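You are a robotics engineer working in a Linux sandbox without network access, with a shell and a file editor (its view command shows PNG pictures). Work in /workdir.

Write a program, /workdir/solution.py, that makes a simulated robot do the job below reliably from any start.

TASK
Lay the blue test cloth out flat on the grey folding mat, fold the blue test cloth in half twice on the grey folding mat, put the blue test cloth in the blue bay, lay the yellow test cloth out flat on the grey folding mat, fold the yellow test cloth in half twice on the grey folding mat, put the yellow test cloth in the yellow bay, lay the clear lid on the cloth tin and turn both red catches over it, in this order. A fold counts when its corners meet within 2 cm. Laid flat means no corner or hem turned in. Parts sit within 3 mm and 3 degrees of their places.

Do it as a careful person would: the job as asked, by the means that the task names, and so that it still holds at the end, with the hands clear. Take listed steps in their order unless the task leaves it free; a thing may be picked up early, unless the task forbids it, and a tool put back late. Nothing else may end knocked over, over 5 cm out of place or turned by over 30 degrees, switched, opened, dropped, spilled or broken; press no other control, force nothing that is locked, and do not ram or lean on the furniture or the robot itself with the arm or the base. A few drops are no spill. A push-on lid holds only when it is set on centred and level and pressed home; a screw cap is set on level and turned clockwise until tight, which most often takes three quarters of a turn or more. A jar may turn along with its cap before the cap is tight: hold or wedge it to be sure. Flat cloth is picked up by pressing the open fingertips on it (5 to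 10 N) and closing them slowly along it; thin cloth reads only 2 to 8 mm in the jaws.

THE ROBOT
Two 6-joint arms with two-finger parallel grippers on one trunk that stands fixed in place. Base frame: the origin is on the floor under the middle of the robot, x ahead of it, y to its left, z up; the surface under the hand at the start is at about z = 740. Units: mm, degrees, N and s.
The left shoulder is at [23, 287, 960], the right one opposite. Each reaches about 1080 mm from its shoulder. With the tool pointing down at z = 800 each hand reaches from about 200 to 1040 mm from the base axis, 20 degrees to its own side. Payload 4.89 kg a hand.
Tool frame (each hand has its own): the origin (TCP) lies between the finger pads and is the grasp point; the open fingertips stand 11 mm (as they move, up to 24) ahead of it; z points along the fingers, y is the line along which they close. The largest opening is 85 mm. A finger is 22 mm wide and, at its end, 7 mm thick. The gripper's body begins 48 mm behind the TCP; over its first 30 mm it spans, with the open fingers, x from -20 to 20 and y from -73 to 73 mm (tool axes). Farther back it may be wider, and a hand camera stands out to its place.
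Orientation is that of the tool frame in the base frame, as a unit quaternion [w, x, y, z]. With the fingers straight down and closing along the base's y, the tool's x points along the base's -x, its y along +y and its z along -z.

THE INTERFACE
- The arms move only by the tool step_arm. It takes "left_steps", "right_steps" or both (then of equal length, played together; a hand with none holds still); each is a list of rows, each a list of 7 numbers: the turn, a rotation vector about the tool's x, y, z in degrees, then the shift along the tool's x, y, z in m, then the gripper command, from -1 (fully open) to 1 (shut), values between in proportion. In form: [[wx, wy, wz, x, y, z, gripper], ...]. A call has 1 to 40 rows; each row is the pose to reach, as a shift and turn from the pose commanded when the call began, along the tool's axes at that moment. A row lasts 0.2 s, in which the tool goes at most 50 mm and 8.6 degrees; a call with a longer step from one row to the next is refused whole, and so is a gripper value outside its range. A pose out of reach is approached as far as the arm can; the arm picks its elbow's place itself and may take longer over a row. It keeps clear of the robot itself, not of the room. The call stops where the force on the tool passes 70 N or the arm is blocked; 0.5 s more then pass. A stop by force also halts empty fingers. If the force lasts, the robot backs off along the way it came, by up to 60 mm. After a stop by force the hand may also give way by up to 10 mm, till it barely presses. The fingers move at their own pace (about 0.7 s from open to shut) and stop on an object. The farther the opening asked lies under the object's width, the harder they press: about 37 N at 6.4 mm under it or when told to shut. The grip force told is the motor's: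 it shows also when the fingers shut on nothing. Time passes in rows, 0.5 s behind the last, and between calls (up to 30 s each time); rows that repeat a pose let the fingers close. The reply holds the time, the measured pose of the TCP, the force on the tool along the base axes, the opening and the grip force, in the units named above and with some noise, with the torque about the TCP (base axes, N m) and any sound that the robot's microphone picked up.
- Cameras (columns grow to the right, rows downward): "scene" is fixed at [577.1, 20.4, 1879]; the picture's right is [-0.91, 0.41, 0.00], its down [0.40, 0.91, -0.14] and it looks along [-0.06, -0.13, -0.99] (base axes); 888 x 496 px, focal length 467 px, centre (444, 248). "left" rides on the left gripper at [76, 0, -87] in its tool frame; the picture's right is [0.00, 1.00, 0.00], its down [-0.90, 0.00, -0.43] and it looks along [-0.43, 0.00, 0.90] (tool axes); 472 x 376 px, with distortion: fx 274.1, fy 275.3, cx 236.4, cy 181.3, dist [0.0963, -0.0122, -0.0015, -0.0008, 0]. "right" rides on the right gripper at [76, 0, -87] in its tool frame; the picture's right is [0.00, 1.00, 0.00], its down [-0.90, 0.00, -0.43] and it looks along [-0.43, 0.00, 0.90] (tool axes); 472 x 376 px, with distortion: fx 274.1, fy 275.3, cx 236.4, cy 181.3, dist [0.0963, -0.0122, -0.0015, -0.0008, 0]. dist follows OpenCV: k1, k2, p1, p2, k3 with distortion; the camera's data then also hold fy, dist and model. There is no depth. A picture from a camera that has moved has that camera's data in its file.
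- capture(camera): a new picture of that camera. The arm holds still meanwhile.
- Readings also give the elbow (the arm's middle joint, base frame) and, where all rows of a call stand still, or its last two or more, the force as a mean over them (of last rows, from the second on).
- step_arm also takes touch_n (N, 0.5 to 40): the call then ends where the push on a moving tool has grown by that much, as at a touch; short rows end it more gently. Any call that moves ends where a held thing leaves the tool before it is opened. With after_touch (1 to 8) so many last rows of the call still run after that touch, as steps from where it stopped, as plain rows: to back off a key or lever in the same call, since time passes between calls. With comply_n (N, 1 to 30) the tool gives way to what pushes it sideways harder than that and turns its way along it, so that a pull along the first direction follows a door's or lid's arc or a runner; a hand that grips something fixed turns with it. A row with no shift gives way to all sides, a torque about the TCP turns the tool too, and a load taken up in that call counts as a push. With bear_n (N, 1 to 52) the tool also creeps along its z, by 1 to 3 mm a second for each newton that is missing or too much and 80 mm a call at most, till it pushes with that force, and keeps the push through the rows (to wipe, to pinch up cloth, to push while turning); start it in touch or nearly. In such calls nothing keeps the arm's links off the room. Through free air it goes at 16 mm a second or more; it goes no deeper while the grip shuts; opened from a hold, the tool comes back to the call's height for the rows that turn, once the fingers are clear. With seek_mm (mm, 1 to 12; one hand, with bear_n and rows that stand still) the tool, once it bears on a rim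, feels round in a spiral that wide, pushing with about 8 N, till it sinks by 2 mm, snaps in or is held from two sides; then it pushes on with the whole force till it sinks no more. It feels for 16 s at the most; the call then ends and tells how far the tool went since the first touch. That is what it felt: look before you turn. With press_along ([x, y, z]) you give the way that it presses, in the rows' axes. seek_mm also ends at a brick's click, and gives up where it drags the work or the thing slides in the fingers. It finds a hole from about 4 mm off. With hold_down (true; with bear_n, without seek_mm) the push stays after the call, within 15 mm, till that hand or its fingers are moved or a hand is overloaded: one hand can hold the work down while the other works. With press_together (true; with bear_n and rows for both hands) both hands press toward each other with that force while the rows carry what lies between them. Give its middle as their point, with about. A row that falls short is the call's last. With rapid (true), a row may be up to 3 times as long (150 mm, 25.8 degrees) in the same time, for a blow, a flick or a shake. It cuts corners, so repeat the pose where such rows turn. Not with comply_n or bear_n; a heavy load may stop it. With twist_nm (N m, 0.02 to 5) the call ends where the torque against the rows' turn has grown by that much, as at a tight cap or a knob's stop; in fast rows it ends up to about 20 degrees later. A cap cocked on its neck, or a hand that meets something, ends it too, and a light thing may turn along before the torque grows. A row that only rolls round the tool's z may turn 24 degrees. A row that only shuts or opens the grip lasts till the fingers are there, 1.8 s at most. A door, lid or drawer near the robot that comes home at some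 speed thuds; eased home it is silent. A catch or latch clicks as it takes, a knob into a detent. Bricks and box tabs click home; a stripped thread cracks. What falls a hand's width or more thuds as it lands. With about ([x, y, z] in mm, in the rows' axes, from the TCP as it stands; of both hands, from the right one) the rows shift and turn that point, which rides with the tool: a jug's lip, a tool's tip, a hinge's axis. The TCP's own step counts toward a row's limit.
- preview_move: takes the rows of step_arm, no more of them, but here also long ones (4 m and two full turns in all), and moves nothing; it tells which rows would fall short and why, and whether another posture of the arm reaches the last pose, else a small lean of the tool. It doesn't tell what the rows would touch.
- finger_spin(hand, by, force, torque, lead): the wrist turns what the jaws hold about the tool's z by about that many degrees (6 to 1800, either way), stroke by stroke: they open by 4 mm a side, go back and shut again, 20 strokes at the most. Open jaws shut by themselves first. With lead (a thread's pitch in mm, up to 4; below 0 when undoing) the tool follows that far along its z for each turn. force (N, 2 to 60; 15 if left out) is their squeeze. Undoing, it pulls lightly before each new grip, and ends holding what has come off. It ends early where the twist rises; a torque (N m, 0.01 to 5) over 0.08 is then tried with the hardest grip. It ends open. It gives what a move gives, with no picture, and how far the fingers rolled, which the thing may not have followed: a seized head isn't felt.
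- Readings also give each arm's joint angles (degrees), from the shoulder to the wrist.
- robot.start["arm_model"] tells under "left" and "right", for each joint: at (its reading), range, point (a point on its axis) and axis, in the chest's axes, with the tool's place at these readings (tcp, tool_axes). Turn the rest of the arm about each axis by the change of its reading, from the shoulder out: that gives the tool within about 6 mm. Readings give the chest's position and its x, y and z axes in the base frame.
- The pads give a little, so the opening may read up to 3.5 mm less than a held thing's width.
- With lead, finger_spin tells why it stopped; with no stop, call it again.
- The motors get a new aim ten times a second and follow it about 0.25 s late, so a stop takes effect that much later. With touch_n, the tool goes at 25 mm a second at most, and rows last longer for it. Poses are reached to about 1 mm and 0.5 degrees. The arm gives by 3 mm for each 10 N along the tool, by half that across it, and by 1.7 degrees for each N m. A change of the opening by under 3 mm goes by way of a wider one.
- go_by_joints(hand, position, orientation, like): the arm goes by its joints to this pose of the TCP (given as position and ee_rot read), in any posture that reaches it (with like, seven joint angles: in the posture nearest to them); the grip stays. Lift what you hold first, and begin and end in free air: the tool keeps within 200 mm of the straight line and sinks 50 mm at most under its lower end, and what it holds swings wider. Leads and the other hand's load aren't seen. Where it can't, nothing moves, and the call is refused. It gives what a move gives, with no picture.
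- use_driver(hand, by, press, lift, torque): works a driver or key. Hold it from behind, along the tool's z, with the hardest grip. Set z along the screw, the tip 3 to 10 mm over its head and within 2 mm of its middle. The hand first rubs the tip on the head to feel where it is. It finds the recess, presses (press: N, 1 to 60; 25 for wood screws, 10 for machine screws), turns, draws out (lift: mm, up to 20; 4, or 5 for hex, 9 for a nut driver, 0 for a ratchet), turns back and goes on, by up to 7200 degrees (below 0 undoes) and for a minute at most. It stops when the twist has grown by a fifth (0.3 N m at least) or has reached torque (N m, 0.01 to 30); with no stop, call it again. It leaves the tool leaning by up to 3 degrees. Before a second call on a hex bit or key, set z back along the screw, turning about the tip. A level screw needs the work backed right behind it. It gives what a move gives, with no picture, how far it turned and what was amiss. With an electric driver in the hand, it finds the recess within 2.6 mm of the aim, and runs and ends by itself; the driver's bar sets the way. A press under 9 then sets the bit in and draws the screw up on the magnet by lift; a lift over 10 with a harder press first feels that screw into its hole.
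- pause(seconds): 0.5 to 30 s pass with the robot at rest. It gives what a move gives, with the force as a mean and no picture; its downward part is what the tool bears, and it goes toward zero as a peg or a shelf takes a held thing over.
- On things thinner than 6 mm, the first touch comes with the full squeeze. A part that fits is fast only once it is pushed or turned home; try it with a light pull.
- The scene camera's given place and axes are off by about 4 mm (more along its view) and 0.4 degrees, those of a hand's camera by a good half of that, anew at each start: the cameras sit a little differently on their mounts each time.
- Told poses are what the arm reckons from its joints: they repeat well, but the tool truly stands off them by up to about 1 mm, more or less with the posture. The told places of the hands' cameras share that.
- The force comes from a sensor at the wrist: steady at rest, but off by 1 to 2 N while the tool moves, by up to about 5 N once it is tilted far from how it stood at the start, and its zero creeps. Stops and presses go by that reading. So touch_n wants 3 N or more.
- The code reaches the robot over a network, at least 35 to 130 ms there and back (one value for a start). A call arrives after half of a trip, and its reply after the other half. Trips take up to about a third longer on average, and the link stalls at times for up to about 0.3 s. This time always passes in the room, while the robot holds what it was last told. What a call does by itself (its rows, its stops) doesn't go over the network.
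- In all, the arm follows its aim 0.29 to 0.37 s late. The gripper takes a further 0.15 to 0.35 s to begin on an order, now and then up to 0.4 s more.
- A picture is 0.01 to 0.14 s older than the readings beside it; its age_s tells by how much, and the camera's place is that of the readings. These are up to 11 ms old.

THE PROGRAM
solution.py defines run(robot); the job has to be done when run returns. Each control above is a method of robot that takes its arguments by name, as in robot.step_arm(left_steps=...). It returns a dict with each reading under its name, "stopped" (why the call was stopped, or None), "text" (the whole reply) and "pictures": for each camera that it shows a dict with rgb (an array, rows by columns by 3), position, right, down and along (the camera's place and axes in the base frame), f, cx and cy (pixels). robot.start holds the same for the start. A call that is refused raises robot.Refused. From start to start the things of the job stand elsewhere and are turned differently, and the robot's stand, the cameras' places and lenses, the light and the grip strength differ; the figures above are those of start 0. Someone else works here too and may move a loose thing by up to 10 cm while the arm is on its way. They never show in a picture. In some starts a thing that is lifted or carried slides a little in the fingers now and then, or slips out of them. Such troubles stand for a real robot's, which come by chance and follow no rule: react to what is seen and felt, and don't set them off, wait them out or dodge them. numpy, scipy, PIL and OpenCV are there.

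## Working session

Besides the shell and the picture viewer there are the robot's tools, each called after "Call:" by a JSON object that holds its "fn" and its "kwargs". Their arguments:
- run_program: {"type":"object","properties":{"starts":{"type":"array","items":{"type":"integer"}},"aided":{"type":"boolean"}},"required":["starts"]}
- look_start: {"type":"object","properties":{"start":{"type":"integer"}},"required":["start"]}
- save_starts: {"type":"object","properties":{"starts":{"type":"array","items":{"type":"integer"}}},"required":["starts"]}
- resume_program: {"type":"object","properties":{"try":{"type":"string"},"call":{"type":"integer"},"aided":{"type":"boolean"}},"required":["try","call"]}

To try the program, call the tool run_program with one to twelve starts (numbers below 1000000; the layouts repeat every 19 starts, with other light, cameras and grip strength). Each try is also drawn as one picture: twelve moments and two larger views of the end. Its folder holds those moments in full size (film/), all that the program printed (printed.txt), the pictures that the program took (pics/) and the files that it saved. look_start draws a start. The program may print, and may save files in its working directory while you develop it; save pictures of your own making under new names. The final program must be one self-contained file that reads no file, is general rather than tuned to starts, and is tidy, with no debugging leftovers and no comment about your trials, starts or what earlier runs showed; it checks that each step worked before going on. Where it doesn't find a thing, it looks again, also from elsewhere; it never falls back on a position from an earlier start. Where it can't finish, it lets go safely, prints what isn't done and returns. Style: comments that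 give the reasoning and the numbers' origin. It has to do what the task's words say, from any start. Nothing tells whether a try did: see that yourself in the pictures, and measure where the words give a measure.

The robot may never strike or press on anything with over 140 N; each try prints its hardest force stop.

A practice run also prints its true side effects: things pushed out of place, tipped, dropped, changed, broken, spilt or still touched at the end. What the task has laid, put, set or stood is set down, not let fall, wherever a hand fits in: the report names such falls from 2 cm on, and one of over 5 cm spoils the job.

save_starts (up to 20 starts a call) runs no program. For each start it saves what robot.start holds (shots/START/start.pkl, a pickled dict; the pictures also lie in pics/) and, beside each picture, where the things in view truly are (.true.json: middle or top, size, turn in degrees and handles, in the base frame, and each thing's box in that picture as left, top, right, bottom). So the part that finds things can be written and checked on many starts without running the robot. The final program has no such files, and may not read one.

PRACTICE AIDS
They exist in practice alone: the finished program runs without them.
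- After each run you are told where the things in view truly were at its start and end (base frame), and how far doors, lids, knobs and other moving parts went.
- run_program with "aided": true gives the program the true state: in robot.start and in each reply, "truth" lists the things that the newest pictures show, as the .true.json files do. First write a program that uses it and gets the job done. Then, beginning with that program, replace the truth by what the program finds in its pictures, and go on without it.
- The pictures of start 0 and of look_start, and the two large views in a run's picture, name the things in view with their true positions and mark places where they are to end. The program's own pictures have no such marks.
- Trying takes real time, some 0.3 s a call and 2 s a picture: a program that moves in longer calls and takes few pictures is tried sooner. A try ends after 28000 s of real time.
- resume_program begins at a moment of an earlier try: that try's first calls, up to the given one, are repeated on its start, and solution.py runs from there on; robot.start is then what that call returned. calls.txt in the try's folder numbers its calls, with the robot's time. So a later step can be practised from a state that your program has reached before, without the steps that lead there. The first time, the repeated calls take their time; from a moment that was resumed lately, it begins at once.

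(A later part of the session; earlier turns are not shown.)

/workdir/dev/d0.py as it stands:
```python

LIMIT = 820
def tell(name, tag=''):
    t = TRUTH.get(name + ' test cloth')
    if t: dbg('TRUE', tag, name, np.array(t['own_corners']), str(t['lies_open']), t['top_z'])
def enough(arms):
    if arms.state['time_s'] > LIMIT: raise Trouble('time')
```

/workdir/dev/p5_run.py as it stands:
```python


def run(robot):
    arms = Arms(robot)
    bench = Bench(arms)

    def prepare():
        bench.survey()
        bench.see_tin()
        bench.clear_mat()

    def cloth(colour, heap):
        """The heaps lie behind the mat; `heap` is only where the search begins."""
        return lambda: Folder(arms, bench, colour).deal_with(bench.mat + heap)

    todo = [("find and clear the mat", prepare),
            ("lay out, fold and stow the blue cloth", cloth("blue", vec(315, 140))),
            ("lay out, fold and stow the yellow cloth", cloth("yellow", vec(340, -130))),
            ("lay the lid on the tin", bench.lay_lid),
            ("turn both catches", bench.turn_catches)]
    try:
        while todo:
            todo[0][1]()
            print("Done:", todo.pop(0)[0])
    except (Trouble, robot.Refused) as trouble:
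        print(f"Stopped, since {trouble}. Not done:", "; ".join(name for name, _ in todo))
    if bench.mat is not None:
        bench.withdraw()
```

```bash
cd /workdir/dev; wc -l p1_base.py p2_see.py p3_bench.py p4_cloth.py p5_run.py d0.py z_log.py; cat p4_cloth.py
```

```text
  210 p1_base.py
  291 p2_see.py
  250 p3_bench.py
  680 p4_cloth.py
   28 p5_run.py
    7 d0.py
   46 z_log.py
 1512 total

CLOTH = 274.0        # a flat cloth's side
GIVE = 1 / 3         # mm by which the arm gives for a newton along the tool
TIP = 7.0            # half the width of a finger at its very end, where it is chamfered
PACKET = 140.0       # a twice folded cloth's side
SCOOP = 24.0         # how much of the packet the fingers take when they carry it
HANG = PACKET - SCOOP

# The way down for a cloth that hangs 128 mm: distance to go, height, lean and mm a row. It touches down
# at a shallow angle, so that the layer in front is drawn under and taut instead of sliding ahead.
GLIDE = ((250, 140, 0, 20), (225, 124, 2, 20), (165, 108, 6, 25), (110, 82, 12, 25), (38, 32, 22, 25), (0, 15, 25, 18))


class Grip:
    """Fingers that bear on the cloth `wide` apart round `start` and meet at `end`.

    `step` is how much higher the finger at `end` stands, on top of the layers.
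    """

    def __init__(self, start, end, wide, yaw, step=0.0):
        self.start, self.end, self.wide, self.yaw, self.step = start, end, wide, wrap(yaw, 180), step
        self.floor, self.press, self.lean, self.zero = MAT_Z, 1.5, vec(0, 0), 0.0

    def facing(self, yaw):
        """The gripper closes alike after a half turn; take the turn that is nearer to this yaw."""
        self.yaw = yaw + wrap(self.yaw - yaw, 180)
        return self

    def leaning(self, lean):
        self.lean = lean
        return self

    def feet(self):
        return self.start + np.outer((-1, 1), way(self.yaw + 90)) * (self.wide / 2 + 7)

    def axes(self, gap=0):
        return down(self.yaw, self.lean + unit(self.end - self.start) * np.degrees(self.step / (max(gap, 16) + 7)))

    def pose(self, gap, lift, step=None):
        """The way point at which the lowest fingertip edge is `lift` over the floor."""
        axes = self.axes(gap)
        z = self.floor + lift + (gap / 2 + 5) * abs(axes[2, 1]) + TIP * abs(axes[2, 0])
        return tips(at(self.end + (self.start - self.end) * gap / self.wide, z), axes, gap, step)


def pinch(spot, ridge, wide=45.0):
    """Both fingers on the cloth raise a ridge between them. Only the layer that they touch comes up."""
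    return Grip(spot, spot, wide, heading(ridge))


def plough(rim, inward, bite=38.0, step=1.5):
    """One finger holds the cloth down while the other sweeps its rim up from the mat, with all its layers.

    The cloth buckles in waves of 35 mm, so the bite is that much and a little more.
    """
    return Grip(rim + inward * (bite - 12) / 2, rim + inward * bite, bite + 12, heading(inward) + 90, step)


def flank(corner, side):
    """A plough on the edge ahead of (side 1) or behind (side -1) a jutting point, clear of its tip."""
    along = way(heading(corner.inward) - side * corner.angle / 2)
    # A sharp tip is 45 mm wide, enough for the bite, only farther back.
    back = np.clip(45 / np.tan(np.radians(np.clip(corner.angle, 20, 80))), 30, 55)
    return plough(corner.tip + back * along, side * left_of(along))


def nip(corner, side=0):
    """A pinch on the top layer behind a jutting point; it lets layers part that a plough would hold together."""
    grip = pinch(corner.tip + 50 * corner.inward, left_of(corner.inward), 50.0)
    grip.press = -2.0
    return grip


class Pair:
    """Two grips shared out between the hands, and the spin that brings the hands side by side."""

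    def __init__(self, grips):
        # The left hand takes the grip farther left, or else the nearer one.
        self.grips = dict(zip(HANDS, sorted(grips, key=lambda grip: 0.15 * grip.end[0] - grip.end[1])))
        self.span = self.grips["left"].end - self.grips["right"].end
        self.spin = wrap(90 - heading(self.span))
        choices = [{h: self.grips[h].yaw + extra for h, extra in zip(HANDS, (a, b))} for a in (-180, 0, 180) for b in (-180, 0, 180)]
        self.yaws = min(choices, key=self.awkwardness)

    def room(self, yaws):
        """The least distance between the hands, each seen from above as discs: wrist, knuckles and camera."""
        offsets, radii = vec((0, 0), (0, 35), (0, -35), (-76, 0)), vec(45, 27, 27, 30)
        least = np.inf
        for moment in ("start", "end"):
            left, right = (getattr(self.grips[h], moment) + offsets @ turn(UP, -yaws[h])[:2, :2] for h in HANDS)
            least = min(least, (np.linalg.norm(left[:, None] - right, axis=-1) - radii[:, None] - radii).min())
        return least

    def awkwardness(self, yaws):
        # Over the mat, the wrists' range is 151 degrees either way from a yaw of 21 toward the other side.
        over = max(abs(SIDE[h] * (yaws[h] + extra) + 21) - 151 for h in HANDS for extra in (0, self.spin))
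        return sum(abs(yaws[h] + self.spin / 2) for h in HANDS) + 8 * max(0, 50 - self.room(yaws)) + 50 * max(0, over)

    def fits(self):
        """One behind the other, the hands need 215 mm, since the left wrist stands out between them."""
        return self.room(self.yaws) > 30 and (abs(self.span[1]) > 0.45 * norm(self.span) or norm(self.span) > 215)


class Folder:
    """Spreads, folds and stows one cloth.

    A sharp bend stays in the cloth as a crease, and a creased corner stands up. So grips keep off the corners.
    """

    def __init__(self, arms, bench, colour):
        self.arms, self.bench, self.colour = arms, bench, colour
        self.mat = Box(bench.mat, 0, MAT_SIZE)
        # Both hands reach best at y = 0; the mat has 70 mm to spare on that side.
        self.middle = bench.mat + vec(0, np.clip(-80 - bench.mat[1], 0, 70))
        self.held = [self.middle]
        # Along x, from the tin's middle to the cloth's bay. The last fold is made to face that way too.
        self.sense = -1 if colour == "blue" else 1
        self.onward = vec(self.sense, 0)
        self.random = np.random.default_rng(0)

    def look(self, spot):
        arms = self.arms
        if spot[0] < self.mat.centre[0] + 120:
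            pose = eye(at(spot, MAT_Z), 460)
        else:
            pose = eye(at(vec(spot[0], min(spot[1], -20)), MAT_Z), 380, lean=15)
        plan = Plan(arms.view("right", pose, left=self.bench.parked("left")), spot, vec(270, 330), z=MAT_Z + 3, grey=self.bench.grey)
        # The bays are framed in the cloths' colours.
        return find_cloth(plan, self.colour, self.bench.tin.outside(plan.xy) > 8)

    def find(self, first):
        """The cloth's whole outline. Look where it should be, then on the mat and round it."""
        spots = [first, self.middle] + [self.mat.centre + offset for offset in ((330, 120), (330, -160), (0, 250), (0, -150))]
        for spot in spots:
            for _ in range(3):
                outline = self.look(spot)
                if not outline:
                    break
                if outline.whole:
                    return outline
                spot = outline.centre
            if outline:
                return outline
        raise Trouble(f"the {self.colour} cloth is not in sight")

    def is_free(self, grip):
        """Clear of the tin and the back wall, and no finger has to climb the mat's edge."""
        climbs = self.mat.outside(grip.feet()).max() > -8 and self.mat.outside(grip.end) < 8
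        return not climbs and self.bench.tin.outside(grip.feet()).min() > 45 and grip.start[0] < self.mat.centre[0] + 420

    def bear(self, grips, force, above=80):
        """Set the open fingertips on the cloth and find the depth at which they press with this force."""
        arms = self.arms
        for grip in grips.values():
            grip.floor = MAT_Z if self.mat.outside(grip.start) < 0 else TABLE_Z
        if not arms.move({h: [g.pose(g.wide, above), g.pose(g.wide, min(above, 25)), ()] for h, g in grips.items()}):
            return False
        for hand, grip in grips.items():
            grip.zero = arms.force(hand)[2]
        for attempt in range(4):
            if not arms.move({h: [g.pose(g.wide, -g.press, 9), (), ()] for h, g in grips.items()}, pressed=attempt > 0):
                return False
            if all([self.feel(h, g, force) for h, g in grips.items()]):
                break
        return True

    def feel(self, hand, grip, force):
        """Correct a grip's depth by the force that it bears; False if it does not touch yet."""
        felt = self.arms.force(hand)[2] - grip.zero
        grip.press += 2.0 if felt < 1 else (force - felt) * GIVE
        dbg('FELT', hand, felt)
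        return felt >= 1

    def shut(self, grips, ease):
        """Shut the fingers along the cloth and lift it a little; True if every hand holds some.

        Shut fingers are so stiff that they chatter on the mat, so they rise by `ease` as the cloth comes between them.
        """
        arms = self.arms
        shares = [*np.linspace(1, 0, 8), 0, 0]
        for _ in range(3):
            # The fingers follow their order a row later than the arm does.
            rows = {h: [g.pose(g.wide * now, ease * max(0, 1 - now / 0.3) - g.press)[:2] + (g.wide * then,)
                        for now, then in zip(shares, shares[1:])] for h, g in grips.items()}
            if arms.play(rows, pressed=True) or max(map(arms.gap, grips)) < 5:
                break
            left = max(arms.gap(h) / g.wide for h, g in grips.items())
            shares = [left] + [share for share in shares if share < left - 0.07 or share == 0]
        arms.move({h: [g.pose(0, 20 + max(0, -g.press), 12)] for h, g in grips.items()}, pressed=True)
        dbg('GRIP', *[arms.gap(h) for h in grips])
        return self.holds(grips)

    def reopen(self, grips):
        """Undo pinches: opening along the cloth, the fingers spread their ridge again."""
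        self.arms.move({h: [g.pose(0, 3.5 - g.press, 9)] for h, g in grips.items()})
        shares = [*np.linspace(0, 1, 7), 1, 1]
        self.arms.play({h: [g.pose(g.wide * now, 3.5 * max(0, 1 - now / 0.3) + 0.5 - g.press)[:2] + (g.wide * then,)
                            for now, then in zip(shares, shares[1:])] for h, g in grips.items()}, pressed=True)
        self.arms.move({h: [g.pose(g.wide, 70, 20)] for h, g in grips.items()}, pressed=True)

    def holds(self, hands):
        """Empty fingers read under 1 mm."""
        return min(map(self.arms.gap, hands)) > 1.0

    def take(self, grips, force=6.0, above=80):
        return self.bear(grips, force, above) and self.shut(grips, force * GIVE + 1.5)

    def take_again(self, grips):
        """A hand that came up empty pinches again, 4 mm nearer to the other one, which keeps its hold."""
        for hand in HANDS:
            if self.holds([OTHER[hand]]) and not self.holds([hand]):
                old = grips[hand]
                spot = old.end + 4 * unit(grips[OTHER[hand]].end - old.end)
                grips[hand] = pinch(spot, way(old.yaw), 32).facing(old.yaw).leaning(old.lean)
                dbg('AGAIN', hand)
                self.take({hand: grips[hand]}, above=20)
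        return self.holds(HANDS)

    def release(self, hands, onward=vec(0, 0), gap=28):
        """Open, and leave the way that the gripped hem is to fall."""
        places = {h: self.arms.pos(h) + at(30 * onward, 0) for h in hands}
        self.arms.move({h: [(None, None, gap), (), (place + 20 * UP, None, None, 20), (place + 70 * UP,)] for h, place in places.items()})

    def draw_out(self, hand, grip):
        """Hang the cloth from one grip and draw it out along the mat; a true corner then trails."""
        end = self.middle + vec(0, -165 if hand == "right" else -100)
        if self.take({hand: grip}):
            # The cloth's diagonal is 390 mm long.
            self.arms.move({hand: [(at(grip.end + 60 * unit(self.middle - grip.end), 1000),), (at(end + vec(30, 370), 1130), down()), (), (),
                                   tips(at(end, 765), down(0, vec(0, 20)), 0, 35)]})
            self.held = [end]
        self.release([hand], vec(0, -1))

    def fetch(self, outline, grasp):
        """Draw the cloth out by a jutting point, best one that looks like a corner."""
        options = []
        for corner, side, hand in itertools.product(outline.corners, (1, -1), HANDS):
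            grip = grasp(corner, side)
            # Pointing down, a hand reaches 925 mm from its arm's base axis.
            reach = norm(grip.start - vec(60, 420 * SIDE[hand]))
            cost = max(0, corner.angle - 85) + 0.1 * reach + 10 * max(0, reach - 890) + 200 * (not self.is_free(grip))
            cost += 0.6 * max(0, 60 - corner.edges[side < 0]) + 40 * (hand == "left")
            options.append((cost + 25 * self.random.random(), hand, grip))
        _, hand, grip = min(options, key=lambda option: option[0])
        if hand == "left":
            self.arms.go("right", *self.bench.parked("right"))
        self.draw_out(hand, grip)

    def unfold(self, outline):
        """Open a poor fold by its top layer, near the corner where the layers lie loose."""
        loose = outline.points[np.argmax(outline.points @ vec(-self.sense, 1))]
        grip = nip(Corner(0, loose, unit(outline.centre - loose), 90, None))
        if self.mat.outside(grip.feet()).max() < -8:
            self.draw_out("right", grip)

    def along_hem(self, outline, first, last):
        """Grips on the hem that runs counterclockwise between two corners, 27 mm from its ends if the hands have room."""
        along = unit(last - first)
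        inset = along * (27 if abs(along[1]) > 0.45 else np.clip((norm(last - first) - 222) / 2, 14, 27))
        return [plough(spot - left_of(along) * outline.depth(spot), left_of(along)) for spot in (first + inset, last - inset)]

    def choose(self, outline, grasp):
        """Two grips to hang the cloth from, best the ends of a hem.

        What hung lowest last time was free to fall open, so true corners and hems are likeliest there.
        """
        def trailing(place):
            if len(self.held) == 1:
                return norm(place - self.held[0])
            return abs(cross(unit(self.held[1] - self.held[0]), place - self.held[0]))

        farthest = max(trailing(point) for point in outline.points[::5])
        options = []
        if outline.area > 0.84 * CLOTH ** 2:
            quad = outline.quad()
            for side, (length, stray, _) in enumerate(zip(*outline.flaws())):
                ends = quad[side], quad[(side + 1) % 4]
                score = 1.5 * trailing(np.mean(ends, 0)) / farthest - max(0, abs(length - CLOTH) - 5) / 14 - stray / 8
                options.append((score + 5, self.along_hem(outline, *ends)))

        def genuine(corner):
            """Folds make blunt points; square and sharp ones with long edges are mostly true corners."""
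            share = trailing(corner.tip) / farthest
            square = np.exp(-(max(0, corner.angle - 90) / 28) ** 2) * (0.5 + 0.5 * min(1, min(corner.edges) / 70))
            return np.log(square * (1.0 if share > 0.9 else 0.7 if share > 0.4 else 0.4) + 0.03)
< truncated lines 295-403 >
... outline.area > 0.88 * CLOTH ** 2 and len(self.held) == 2:
                self.smooth(outline)
                outline = self.find(self.middle)
                tell(self.colour, 'smooth')
            flip = False
            if self.is_spread(outline):
                irons += 1
                if not self.is_flat(outline, 10):
                    self.wipe(outline)
                    outline = self.find(self.middle)
                    tell(self.colour, 'iron')
                if self.is_flat(outline, 10 if irons < 3 else 16):
                    return outline
                flip = outline.flaws()[2].max() > 10
            enough(self.arms)
            share = outline.area / CLOTH ** 2
            stuck, before = (stuck + 1) % 3 if share < min(before + 0.04, 0.86) else 0, share
            grasp = nip if stuck else flank
            pair = self.choose(outline, grasp) if self.mat.outside(outline.centre) < 0 and stuck < 2 else None
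            if pair:
                dbg('FLIP' if flip else 'SAME')
                self.spread(outline, pair, flip)
            else:
                dbg('FETCH', stuck)
                self.fetch(outline, grasp if self.mat.outside(outline.centre) < 0 else flank)
                before = 0.0
            outline = self.find(self.middle)
        raise Trouble(f"the {self.colour} cloth does not lie flat")

    def is_folded(self, outline, size):
        """Whether the outline is a clean rectangle of this size along x and y, on the mat."""
        lengths, strays, cuts = outline.flaws()
        dbg('QUAD', outline.area / CLOTH ** 2 * 100, lengths, strays, cuts)
        return np.abs(lengths - np.tile(size[::-1], 2)).max() < 10 and strays.max() < 6.5 and cuts.max() < 17

    def fold_once(self, flat):
        """Lift the cloth by its middle line, so that the halves hang evenly, and lay it down toward the tin."""
        arms = self.arms
        quad = flat.quad()
        near, far = quad[:2].mean(0), quad[2:].mean(0)
        along = unit(far - near)
        grips = {"left": pinch(near + 12 * along, along).facing(0), "right": pinch(far - 12 * along, along).facing(0)}
        if not (self.take(grips) or self.take_again(grips)):
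            self.release(HANDS)
            return False
        near, far = grips["left"].end, grips["right"].end
        half = norm(far - near) / 2
        top = MAT_Z + CLOTH / 2 + 15
        goal = self.middle + vec(-12, -70)

        def pose(hand, place, z, yaw=0, tilt=0, step=None):
            return tips(at(place - SIDE[hand] * half * way(yaw), z), down(yaw, vec(0, tilt)), 0, step)

        arms.move({h: [pose(h, (near + far) / 2, MAT_Z + 85, heading(along), 0, 25), pose(h, (near + far) / 2, top, heading(along), 0, 25),
                       pose(h, goal + vec(0, 225), top, 0, 0, 30), pose(h, goal + vec(0, 165), MAT_Z + 122, 0, 4, 25),
                       pose(h, goal + vec(0, 110), MAT_Z + 85, 0, 12, 25), pose(h, goal + vec(0, 40), MAT_Z + 32, 0, 22, 25),
                       pose(h, goal, MAT_Z + 14, 0, 25, 18)] for h in HANDS})
        self.release(HANDS, vec(0, -1), 24)
        self.held = [goal + vec(-half, 0), goal + vec(half, 0)]
        return True

    def see_hem(self, picture, rim, inward, aside):
        """How far inside `rim` the strip's lower hem lies, at the deeper of two places this far to its sides."""
        plan = Plan(picture, rim, vec(70, 70), z=MAT_Z + 1.2, mm=0.5, grey=self.bench.grey)
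        depths = np.arange(-20, 40, 0.5)
        found = []
        for finger in (-aside, aside):
            lines = rim + np.outer(finger + np.arange(-6, 7), left_of(inward))[:, None] + np.outer(depths, inward)
            cloth = plan.sample(plan.cloth_colour(self.colour), lines).mean(0)
            found.append(depths[np.argmax(cloth > (cloth[:10].mean() + cloth[-20:].mean()) / 2)])
            dbg('HEM', found[-1])
        return max(found)

    def land_on_hem(self, rim, inward, crease):
        """Set the left hand's fingers on the lower layer of the strip's open side; their grip, or None.

        A pinch takes only the layer that it touches and those on it. So, while the right hand holds the crease,
        the fingertips' inner edges draw the top layer back, and they rock over onto their outer edges,
        4.5 mm inside the lower hem. If that hem comes along, the fingers land afresh at other places.
        """
        arms = self.arms

        def edge_at(depth, lean):
            grip.start = grip.end = rim + (depth + TIP * np.cos(np.radians(lean))) * inward
            return grip.leaning(lean * inward).pose(grip.wide, -grip.press, 4)

        if not self.bear({"right": crease}, 6.0, 25):
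            return None
        for wide, drag in ((45, 9), (56, 13), (38, 9)):
            grip = pinch(rim, inward, wide).facing(-90)
            edge_at(5, 15)
            arms.go("left", arms.pos("left") + 8 * UP)
            hem = self.see_hem(arms.view("left", grip.pose(wide, 14)), rim, inward, wide / 2 + 2)
            tell(self.colour, 'hover')
            grip.press, depth = -1.0, hem + 4.5
            edge_at(depth - drag, -6)
            if not self.bear({"left": grip}, 3.5, 14):
                return None
            arms.move({"left": [edge_at(depth - drag, -6), edge_at(depth, -6), (), ()]}, pressed=True)
            moved = self.see_hem(arms.look("left"), rim, inward, wide / 2 - 10) - hem
            dbg('BARE', moved)
            if moved < 3.2:
                break
        depth += np.clip(moved, 0, 6) * (moved > 1.2)
        way_points = [edge_at(depth, -6), edge_at(depth, 0)]
        # On their outer edges the fingers press harder, for the pinch.
        grip.press += 2.0
        arms.move({"left": way_points + [edge_at(depth, 25), (), ()]}, pressed=True)
        self.feel("left", grip, 6.0)
        return grip

    def fold_again(self, strip):
        """Lift the strip by its middle line and lay it down along x; False if it was left lying."""
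        arms = self.arms
        quad = strip.quad()
        vertex, rim = quad[1:3].mean(0), (quad[0] + quad[3]) / 2
        inward = left_of(unit(quad[0] - quad[3]))
        # At the crease both layers are one.
        grips = {"right": pinch(vertex - 8 * inward, inward).facing(90).leaning(-3 * inward)}
        arms.move({"right": [(at(vertex + 60 * inward, 900), grips["right"].axes(), 45)], "left": [tips(at(rim, 850), down(-90), 45)]})
        grips["left"] = self.land_on_hem(rim, inward, grips["right"])
        if not grips["left"]:
            self.release(HANDS)
            return False
        # A bunch reads over 5.5 mm.
        if not ((self.shut(grips, 2) or self.take_again(grips)) and max(map(arms.gap, HANDS)) < 5.5):
            self.reopen(grips)
            return False
        middle, half = (grips["left"].end + grips["right"].end) / 2, norm(grips["left"].end - grips["right"].end) / 2
        onward = self.onward
        goal = self.middle + 75 * onward + vec(0, -20)

        def pose(hand, place, z, yaw=90, tilt=0, step=None):
            lean = -way(yaw) * (grips[hand].lean @ inward) - onward * tilt
            return tips(at(place + SIDE[hand] * half * way(yaw), MAT_Z + z), down(-SIDE[hand] * 90 + yaw - 90, lean), 0, step)

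        yaw = heading(-inward)
        arms.move({h: [pose(h, middle, 70, yaw, 0, 20), pose(h, middle, 148, yaw, 0, 20), pose(h, goal - 235 * onward, 148, 90, 0, 30), (), ()]
                   + [pose(h, goal - to_go * onward, z, 90, tilt, step) for to_go, z, tilt, step in GLIDE] for h in HANDS})
        self.release(HANDS, 0.5 * onward, 24)
        return True

    def fold_twice(self, flat):
        """False if the strip after the first fold is not true, or the second one could not be begun."""
        if self.fold_once(flat):
            for _ in range(3):
                strip = self.find(self.middle)
                tell(self.colour, 'fold1')
                if not self.is_folded(strip, vec(CLOTH + 2, CLOTH / 2)):
                    break
                if self.fold_again(strip):
                    return True
        return False

    def scoop(self, packet):
        """Hang the packet from the middle of its last fold; False if it was left lying.

        Only one leaning finger touches the mat. It turns the fold up against the other, with the inner layers.
        """
        arms = self.arms
        quad = packet.quad()
        first, last = quad[2:] if self.sense > 0 else quad[:2]
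        inward = left_of(unit(last - first))
        rim = (first + last) / 2
        rim = rim - packet.depth(rim) * inward
        grip = Grip(rim + (SCOOP - 12) * inward, rim + SCOOP * inward, 60, heading(inward) + 90).facing(90).leaning(25 * inward)
        grip.press = -2.0
        if (arms.move({"right": [grip.pose(grip.wide, 100), grip.pose(grip.wide, 20), grip.pose(grip.wide, 2, 9), ()]})
                and self.shut({"right": grip}, 2)
                and arms.move({"right": [tips(at(grip.end + 0.4 * HANG * inward, MAT_Z + 0.8 * HANG), down(grip.yaw), 0, 20),
                                         tips(at(grip.end + 0.8 * HANG * inward, MAT_Z + HANG + 35), down(grip.yaw), 0, 25), (), ()]})):
            return True
        self.release(["right"])
        return False

    def hangs_well(self):
        """With all its layers held, the packet is a stiff blade under 33 mm thick; without the inner ones, a limp bag."""
        arms = self.arms
        picture, place = arms.look("right"), arms.pos("right")
        tell(self.colour, 'carry')
        plan = Plan(picture, place, vec(110, 110), z=place[2] - tip_length(0), grey=self.bench.grey)
        found = blobs(tidy((plan.cloth_colour(self.colour) > 0.45) & plan.seen, 5, 3), 200)
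        dbg('HANG', 0, np.ptp(plan.xy[np.any(found, 0)] @ arms.rot("right")[:2, 1]) if found else -1, 0, arms.gap("right"))
        return bool(found) and np.ptp(plan.xy[np.any(found, 0)] @ arms.rot("right")[:2, 1]) < 33

    def lay_again(self):
        goal = self.middle + 70 * self.onward + vec(0, -20)

        def pose(to_go, z, tilt, step):
            return tips(at(goal - to_go * self.onward, MAT_Z + z), down(90, -self.onward * tilt), 0, step)

        glide = [pose(to_go, z + (HANG - 128) * (z - 15) / 115, tilt, step) for to_go, z, tilt, step in GLIDE]
        self.arms.move({"right": [pose(235, HANG + 25, 0, 30), (), ()] + glide})
        self.release(["right"], 0.5 * self.onward, 24)

    def bay(self, sense):
        tin = self.bench.tin
        return Box(tin.centre + 90 * sense * way(tin.yaw), tin.yaw, (174, 174))

    def lay_in_bay(self):
        """Draw the hanging packet into its bay over the wall between the bays, which makes it trail."""
        arms = self.arms
        if not arms.go("right", at(arms.pos("right"), 960), down(90, vec(0, -TIN_LEAN))):
            return self.lay_again()
        self.bench.see_tin(90, 0)
        dbg('TIN', self.bench.tin.centre, self.bench.tin.yaw)
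        bay = self.bay(self.sense)

        def pose(ahead, z, lean=0, step=25):
            # The lean shifts the packet's middle toward the wall.
            place = bay.centre + ahead * self.sense * way(bay.yaw) + vec(0, 8)
            return tips(at(place, z), down(90 + bay.yaw, vec(self.sense * lean, -TIN_LEAN)), 0, step)

        end = HANG - PACKET / 2 + 1
        arms.move({"right": [pose(-115, WALL_Z + HANG + 25, 0, 30), (), (), pose(-105, WALL_Z + HANG - 8, 0, 20), pose(-40, WALL_Z + 0.55 * HANG),
                             pose(end - 22, 785, 4, 18), pose(end, 764, 6, 12), ()]})
        place = arms.pos("right")
        arms.move({"right": [(None, None, 24), (), (place + vec(4 * self.sense, 0, 35), None, None, 12), (place + vec(0, 30, 130),)]})

    def is_stowed(self):
        """The cloth covers the bay's middle, shows no edge there and hangs over no wall."""
        self.bench.see_tin()
        bay = self.bay(self.sense)
        picture = self.arms.view("right", eye(at(bay.centre, 744), 230, -90, TIN_LEAN))
        tell(self.colour, 'bay')
        dbg('BAY', bay.centre, bay.yaw)
        floor, top = (Plan(picture, bay.centre, vec(130, 130), z=z, grey=self.bench.grey) for z in (747, WALL_Z))
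        middle = bay.outside(floor.xy) < -40
        cover = (floor.cloth_colour(self.colour)[middle] > 0.45).mean()
        edge = ndimage.gaussian_gradient_magnitude(floor.light, 1.5)[middle].max()
        spill = bay.outside(top.xy[tidy((top.cloth_colour(self.colour) > 0.45) & top.seen, 3, 5)]).max(initial=0)
        dbg('STOWED', cover * 100, edge * 100, spill)
        return cover > 0.97 and edge < 0.1 and spill < 12

    def fish(self):
        """Draw the cloth out onto the mat if it lies in the tin."""
        for _ in range(3):
            picture = self.bench.see_tin()[2]
            plan = Plan(picture, self.bench.tin.centre, vec(200, 120), z=750, grey=self.bench.grey)
            depth = ndimage.distance_transform_edt((ndimage.gaussian_filter(plan.cloth_colour(self.colour), 1.5) > 0.45) & plan.seen)
            # The open fingers need 50 mm to each wall. A bay's frame is only 14 mm wide.
            depth *= (self.bay(self.sense).outside(plan.xy) < -50) + 0.7 * (self.bay(-self.sense).outside(plan.xy) < -50)
            if depth.max() < 14:
                return
            grip = pinch(plan.xy.reshape(-1, 2)[depth.argmax()], vec(0, 1)).facing(-90).leaning(vec(0, -TIN_LEAN))
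            grip.press = -5.0
            self.draw_out("right", grip)

    def stow(self):
        """Put the packet in its bay; False if it has to be folded anew.

        The second fold leaves slack in the outer layers. It falls out while the packet hangs from the middle
        of that fold, so the packet is first laid on the mat once more, and is judged then.
        """
        squared = False
        for _ in range(7):
            packet = self.find(self.middle)
            tell(self.colour, 'relay' if _ else 'fold2')
            if not 0.2 < packet.area / CLOTH ** 2 < 0.29:
                break
            ready = self.is_folded(packet, vec(PACKET, PACKET)) and squared
            squared = False
            if not self.scoop(packet):
                continue
            squared = self.hangs_well()
            if ready and squared:
                self.lay_in_bay()
                if self.is_stowed():
                    return True
                self.fish()
                break
            self.lay_again()
        return False

    def deal_with(self, heap):
        """Lay the cloth flat, fold it and stow it; begin again with a fold that is not true."""
        outline = self.find(heap)
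        for _ in range(8):
            if self.fold_twice(self.flatten(outline)) and self.stow():
                return
            dbg('REDO')
            enough(self.arms)
            outline = self.find(self.middle)
            if outline.area < 0.6 * CLOTH ** 2 and len(self.held) == 2:
                self.unfold(outline)
                outline = self.find(self.middle)
        raise Trouble(f"the {self.colour} cloth does not fold well")
```

```bash
cd /workdir/dev; cat p3_bench.py; cat p5_run.py; cat d0.py; cat mk.sh; cat ed.py
```

```text
# The side wall stands 158 mm from the tin's middle and the right forearm's end 165 mm to that side of
# an upright tool, so over the tin the fingertips lean toward the wall, which swings the arm away from it.
TIN_LEAN = 9.0
LID_GRIP_Z = 774.0          # the TCP for a lid on the mat: the fingertips then stay 3 mm over its plate
WALL_Z = 787.0              # the top of the tin's walls
LID_HIGH_Z = LID_GRIP_Z + 80   # the rim then passes 10 mm over the knobs
SEAT_RISE = 39.5            # from the mat to the lid's seat; caught on a wall it stands 3 to 8 mm higher


def lid_axes(hand, yaw):
    """The tool's axes for holding a lid whose length has this heading."""
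    return down(yaw) if hand == "left" else down(yaw - 90, way(yaw - 90) * TIN_LEAN)


class Bench:
    """The mat, the tin, its lid and its catches."""

    def __init__(self, arms):
        self.arms = arms
        self.mat = None
        self.grey = None
        self.tin = None

    def parked(self, hand):
        """Beside the mat, where the hand casts no shadow on it and clears the cabinet and the wall."""
        return at(self.mat + (vec(-120, 340) if hand == "left" else vec(-60, -280)), 1020), down(), None

    def survey(self):
        """Find the mat, and on its edges the errors of the hand cameras' mounts (about 2 mm and 0.2 degrees)."""
        arms = self.arms
        for spot in ((500, -120), (620, -120), (400, -120), (500, 30), (500, -250)):
            mat = find_mat(arms.view("right", eye(at(spot, MAT_Z), 460), left=(vec(460, 330, 1080), down(), 85)))
            if mat:
                break
        else:
            raise Trouble("the mat is not in sight")
        self.mat = mat.centre
        # A mount's error turns with the hand and grows with its height, while the mat stays put.
        views = []
        for hand, offset, height, yaw, lean in (("right", (0, 0), 460, 0, -10), ("right", (0, -40), 460, -90, -5),
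                                                ("right", (0, -160), 300, -90, TIN_LEAN), ("left", (0, 120), 420, -90, -5),
                                                ("left", (-110, 238), 190, -90, 15)):
            picture = arms.view(hand, eye(at(mat.centre + offset, MAT_Z), height, yaw, lean), **{OTHER[hand]: self.parked(OTHER[hand])})
            places, sides = mat_edges(picture, mat)
            views.append((hand, picture, picture.project(np.c_[places, np.full(len(places), MAT_Z)]), sides))

        def misfits(values):
            box, mounts = Box(values[:2], values[2], np.add(MAT_SIZE, values[3])), dict(zip(HANDS, values[4:].reshape(2, 6)))
            edges = [box.misfit(Picture(seen.data, mounts[hand]).on_plane(pixels, MAT_Z), sides)
                     for hand, seen, pixels, sides in views if len(sides)]
            return np.r_[np.concatenate(edges), values[3] / 1.5, values[4:] / np.tile(np.repeat((1.5, 0.15), 3), 2)]

        values = optimize.least_squares(misfits, np.r_[mat.centre, mat.yaw, np.zeros(13)], loss="soft_l1").x
        self.mat = values[:2]
        arms.mount.update(zip(HANDS, values[4:].reshape(2, 6)))
        dbg('MOUNT', *[np.round(v, 2).tolist() for v in (values[4:10], values[10:])], [len(v[3]) for v in views])
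        plan = Plan(views[0][1], self.mat - vec(0, 80), vec(160, 140), mm=4)
        self.grey = np.median(plan.rgb[plan.seen], 0)
        arms.go("left", *self.parked("left"))

    def see_tin(self, yaw=-90, gap=85):
        """The tin, its catches and the picture. The tin is loose, so it is looked at before each use."""
        for offset in ((45, -360), (130, -360), (-40, -360), (45, -260)):
            picture = self.arms.view("right", (*eye(at(self.mat + offset, 790), 300, yaw, -np.sign(yaw) * TIN_LEAN)[:2], gap))
            catches = find_catches(picture, self.grey)
            if catches:
                front, back = (catch.pivot for catch in catches)
                self.tin = Box((front + back) / 2, heading(back - front), (358, 184))
                return self.tin, catches, picture
        raise Trouble("the tin is not in sight")

    def see_lid(self, hand, first=None):
        """Look for the lid where it was, then beside the mat and on it."""
        spots = [self.mat + offset for offset in ((60, 320), (200, 330), (-40, 280), (0, 100), (0, -80))]
        for spot in ([] if first is None else [first]) + spots[0 if hand == "left" else 3:]:
            lid = find_lid(self.arms.view(hand, eye(at(spot, MAT_Z), 420)), spot, vec(330, 330))
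            if lid:
                return lid
        raise Trouble("the lid is not in sight")

    def grip_handle(self, hand, place, yaw):
        """Grip the handle that has this heading, with the TCP at this place.

        The left hand takes it across. The right hand takes it by its ends, since then it can lean while
        the lid stays level.
        """
        arms = self.arms
        width = HANDLE[1] if hand == "left" else HANDLE[0]
        arms.go(hand, place + 32 * UP, lid_axes(hand, yaw), min(85, width + 40))
        arms.go(hand, place, step=5, touch_n=5)
        if arms.pos(hand)[2] < place[2] + 4:
            arms.go(hand, gap=0)
            if abs(arms.gap(hand) - width) < 4:
                return True
        self.let_go(hand)
        return False

    def take_lid(self, hand, lid):
        """Pick the lid from the table, after a last look in case it was moved."""
        for _ in range(6):
            yaw = wrap(lid.yaw, 180)
            pose = eye(at(lid.centre, RIM_Z), 300, *((yaw, 0) if hand == "left" else (yaw - 90, TIN_LEAN)))
            seen = find_lid(self.arms.view(hand, pose), lid.centre, vec(280, 280)) or self.see_lid(hand, lid.centre)
            moved, lid = norm(seen.centre - lid.centre) > 15, seen
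            if not moved and self.grip_handle(hand, at(lid.centre, LID_GRIP_Z), yaw + wrap(lid.yaw - yaw, 180)):
                return
        raise Trouble("the lid's handle could not be gripped")

    def set_down(self, hand, place):
        """Lower the held lid until it is borne, which is expected with the TCP at this place."""
        if self.arms.go(hand, place + 12 * UP, step=20):
            self.arms.go(hand, place - 8 * UP, step=2.5, touch_n=5)

    def let_go(self, hand):
        self.arms.move({hand: [(None, None, 85), (self.arms.pos(hand) + 70 * UP, None, None, 25)]})

    def shift_lid(self, lid, goal):
        """The left hand lays the lid at the goal, lengthwise ahead. It carries it low, in case it slips."""
        arms = self.arms
        for _ in range(4):
            self.take_lid("left", lid)
            carry = LID_GRIP_Z + 18
            # It turns where its corners, 201 mm out, miss both the cabinet and the heaps.
            turning = at(self.mat + vec(-10, 220), carry)
            if arms.move({"left": [(at(arms.pos("left"), carry), None, None, 10), (turning, None, None, 30),
                                   (None, down()), (at(goal, carry), None, None, 30)]}):
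                self.set_down("left", at(goal, LID_GRIP_Z))
            self.let_go("left")
            lid = self.see_lid("left", goal)
            if norm(lid.centre - goal) < 20 and abs(wrap(lid.yaw, 180)) < 10:
                return lid
        raise Trouble("the lid could not be moved")

    def clear_mat(self):
        """Move the lid aside if it lies on the mat."""
        self.arms.go("right", *self.parked("right"))
        lid = self.see_lid("left")
        if lid.corners()[:, 1].min() < self.mat[1] + MAT_SIZE[1] / 2 - 3:
            self.shift_lid(lid, self.mat + vec(5, 365))
        self.arms.go("left", *self.parked("left"))

    def seat_lid(self, tin):
        """Put the lid in corner first, since its rim has only 1 mm of play.

        The tilted lid dips one corner well inside the walls and slides into the tin's corner. As it is
        levelled, the walls guide the rim like the blades of scissors, and the loose tin gives a little.
        """
        arms = self.arms
        seat = at(tin.centre, LID_GRIP_Z + SEAT_RISE)
        frame = turn(UP, tin.yaw)
        corner = frame @ vec(-178, 90, WALL_Z - seat[2])

        def pose(shift, pitch, roll, step=None):
            tilt = turn(frame[:, 1], -pitch) @ turn(frame[:, 0], -roll)
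            return seat + corner + frame @ shift - tilt @ corner, tilt @ lid_axes("right", tin.yaw), None, step

        # The far end must still miss its knob, 9 mm off. Sideways, a second try allows for a slide in the fingers.
        for spare in (5, 11):
            inside, home = vec(4.5, -spare, 1.5), vec(-2.5, spare - 2, 1.5)
            if arms.move({"right": [pose(inside + 12 * UP, 2, 3, 20), (), pose(inside, 2, 3, 4), (), pose(home, 2, 3, 3),
                                    pose(home, 2, 1.5), pose(home, 2, 0), pose(home, 1.3, 0), pose(home, 0.6, 0), pose(home, 0, 0)]}):
                arms.move({"right": [pose(home - vec(-1.5, 1, 9), 0, 0, 2)]}, touch_n=5)
            if abs(arms.gap("right") - HANDLE[0]) > 4:
                return False
            if arms.pos("right")[2] < seat[2] + 1.9:
                return True
            arms.go("right", arms.pos("right") + 14 * UP)
        self.set_down("right", seat)
        return False

    def retrieve_lid(self, goal):
        """Bring back to the mat a lid that slipped out or lies askew on the tin, at whatever height and tilt."""
        arms = self.arms
        for offset in ((45, -280), (45, -360), (20, -120), (45, -280), (45, -200)):
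            found = locate_handle(*(arms.view("right", eye(at(self.mat + offset + vec(x, 0), 790), 340, -90, TIN_LEAN)) for x in (-70, 70)))
            # On the mat the handle's middle is at z = 763; 3 mm more spare the fingertips a tilted plate.
            if found and self.grip_handle("right", found[0] + (LID_GRIP_Z - 760) * UP, found[1]):
                high = max(LID_HIGH_Z, arms.pos("right")[2] + 25)
                if arms.move({"right": [(at(arms.pos("right"), high), None, None, 15), (at(goal, high), lid_axes("right", 0), None, 35)]}):
                    self.set_down("right", at(goal, LID_GRIP_Z + 3))
                    self.let_go("right")
                    break
                self.let_go("right")
        return self.see_lid("right", goal)

    def lay_lid(self):
        """Only the left hand reaches the lid and only the right one the tin, so it changes hands on the mat."""
        arms = self.arms
        meeting = self.mat + vec(10, 0)
        arms.go("right", *self.parked("right"))
        lid = self.shift_lid(self.see_lid("left"), meeting)
        arms.go("left", *self.parked("left"))
        for _ in range(5):
            tin = self.see_tin()[0]
            self.take_lid("right", lid)
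            low, beside = LID_GRIP_Z + 18, tin.centre + vec(0, 215)
            seated = arms.move({"right": [(at(arms.pos("right"), low), None, None, 10), (at(beside, low), lid_axes("right", tin.yaw), None, 30),
                                          (at(beside, LID_HIGH_Z), None, None, 25), (at(tin.centre, LID_HIGH_Z), None, None, 35)]}) and self.seat_lid(tin)
            self.let_go("right")
            if seated:
                tin, _, picture = self.see_tin()
                if any(norm(bar.centre - tin.centre) < 4.5 for bar in find_handles(picture)):
                    return
            lid = self.retrieve_lid(meeting)
        raise Trouble("the lid does not seat")

    def turn_catch(self, catch, tin):
        """Turn a knob in a loose fork, which does not drag the tin, until it clicks at its stop."""
        arms = self.arms

        def fork(z, angle, gap, step=None):
            return tips(at(catch.pivot, z), down(tin.yaw - 90 + catch.sense * angle, vec(0, -TIN_LEAN)), gap, step)

        clicked = False
        arms.move({"right": [fork(870, catch.angle, 26), fork(822, catch.angle, 26, 25)]})
        if arms.move({"right": [fork(799, catch.angle, 26, 5)]}, touch_n=5):
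            arms.move({"right": [fork(799, catch.angle, 12), ()]})
            # The knob lags the 12 mm fork by about 8 degrees.
            for angle in (97, 102, 106):
                arms.move({"right": [fork(799, angle, 12), ()]})
                clicked = "click" in arms.state["text"]
                if clicked:
                    break
            arms.move({"right": [fork(799, 92, 26), ()]})
        arms.go("right", arms.pos("right") + 70 * UP, step=25)
        return clicked

    def turn_catches(self):
        """A catch is shut when its knob is seen along the tin and it has clicked or been driven home twice."""
        sure = [0, 0]
        for _ in range(4):
            tin, catches, _ = self.see_tin()
            todo = [index for index, catch in enumerate(catches) if catch.angle < 78 or sure[index] < 2]
            if not todo:
                return
            for index in todo:
                sure[index] += 2 if self.turn_catch(catches[index], tin) else 1
        raise Trouble("a catch does not turn")

    def withdraw(self):
        """Set down on the mat whatever the hands still hold, open them and take them out of the way."""
        arms = self.arms
        full = [h for h in HANDS if arms.order[h] == 0 and arms.gap(h) > 1]
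        if full:
            shift = self.mat - np.mean([arms.pos(h)[:2] for h in full], 0)
            arms.move({h: [(at(arms.pos(h), 950),), (at(arms.pos(h)[:2] + shift, 950),)] for h in full})
            arms.move({h: [(at(arms.pos(h), MAT_Z + 30), None, None, 5)] for h in full}, touch_n=5)
        arms.move({h: [(None, None, 85), (at(arms.pos(h), max(arms.pos(h)[2], 900)),), self.parked(h)] for h in HANDS})


def run(robot):
    arms = Arms(robot)
    bench = Bench(arms)

    def prepare():
        bench.survey()
        bench.see_tin()
        bench.clear_mat()

    def cloth(colour, heap):
        """The heaps lie behind the mat; `heap` is only where the search begins."""
        return lambda: Folder(arms, bench, colour).deal_with(bench.mat + heap)

    todo = [("find and clear the mat", prepare),
            ("lay out, fold and stow the blue cloth", cloth("blue", vec(315, 140))),
            ("lay out, fold and stow the yellow cloth", cloth("yellow", vec(340, -130))),
            ("lay the lid on the tin", bench.lay_lid),
            ("turn both catches", bench.turn_catches)]
    try:
        while todo:
            todo[0][1]()
            print("Done:", todo.pop(0)[0])
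    except (Trouble, robot.Refused) as trouble:
        print(f"Stopped, since {trouble}. Not done:", "; ".join(name for name, _ in todo))
    if bench.mat is not None:
        bench.withdraw()

LIMIT = 820
def tell(name, tag=''):
    t = TRUTH.get(name + ' test cloth')
    if t: dbg('TRUE', tag, name, np.array(t['own_corners']), str(t['lies_open']), t['top_z'])
def enough(arms):
    if arms.state['time_s'] > LIMIT: raise Trouble('time')
#!/bin/bash
cd /workdir/dev; cat "$@" z_log.py > ../solution.py; python3 -c "import ast;ast.parse(open('../solution.py').read())"; date
class Ed:
    def __init__(s,f): s.f=f; s.s=open(f).read()
    def rep(s,a,b,cnt=1):
        assert s.s.count(a)==cnt,(a,s.s.count(a)); s.s=s.s.replace(a,b)
    def between(s,a,b,new):
        i=s.s.index(a); j=s.s.index(b,i); s.s=s.s[:i]+new+s.s[j:]
    def save(s): open(s.f,'w').write(s.s)
```

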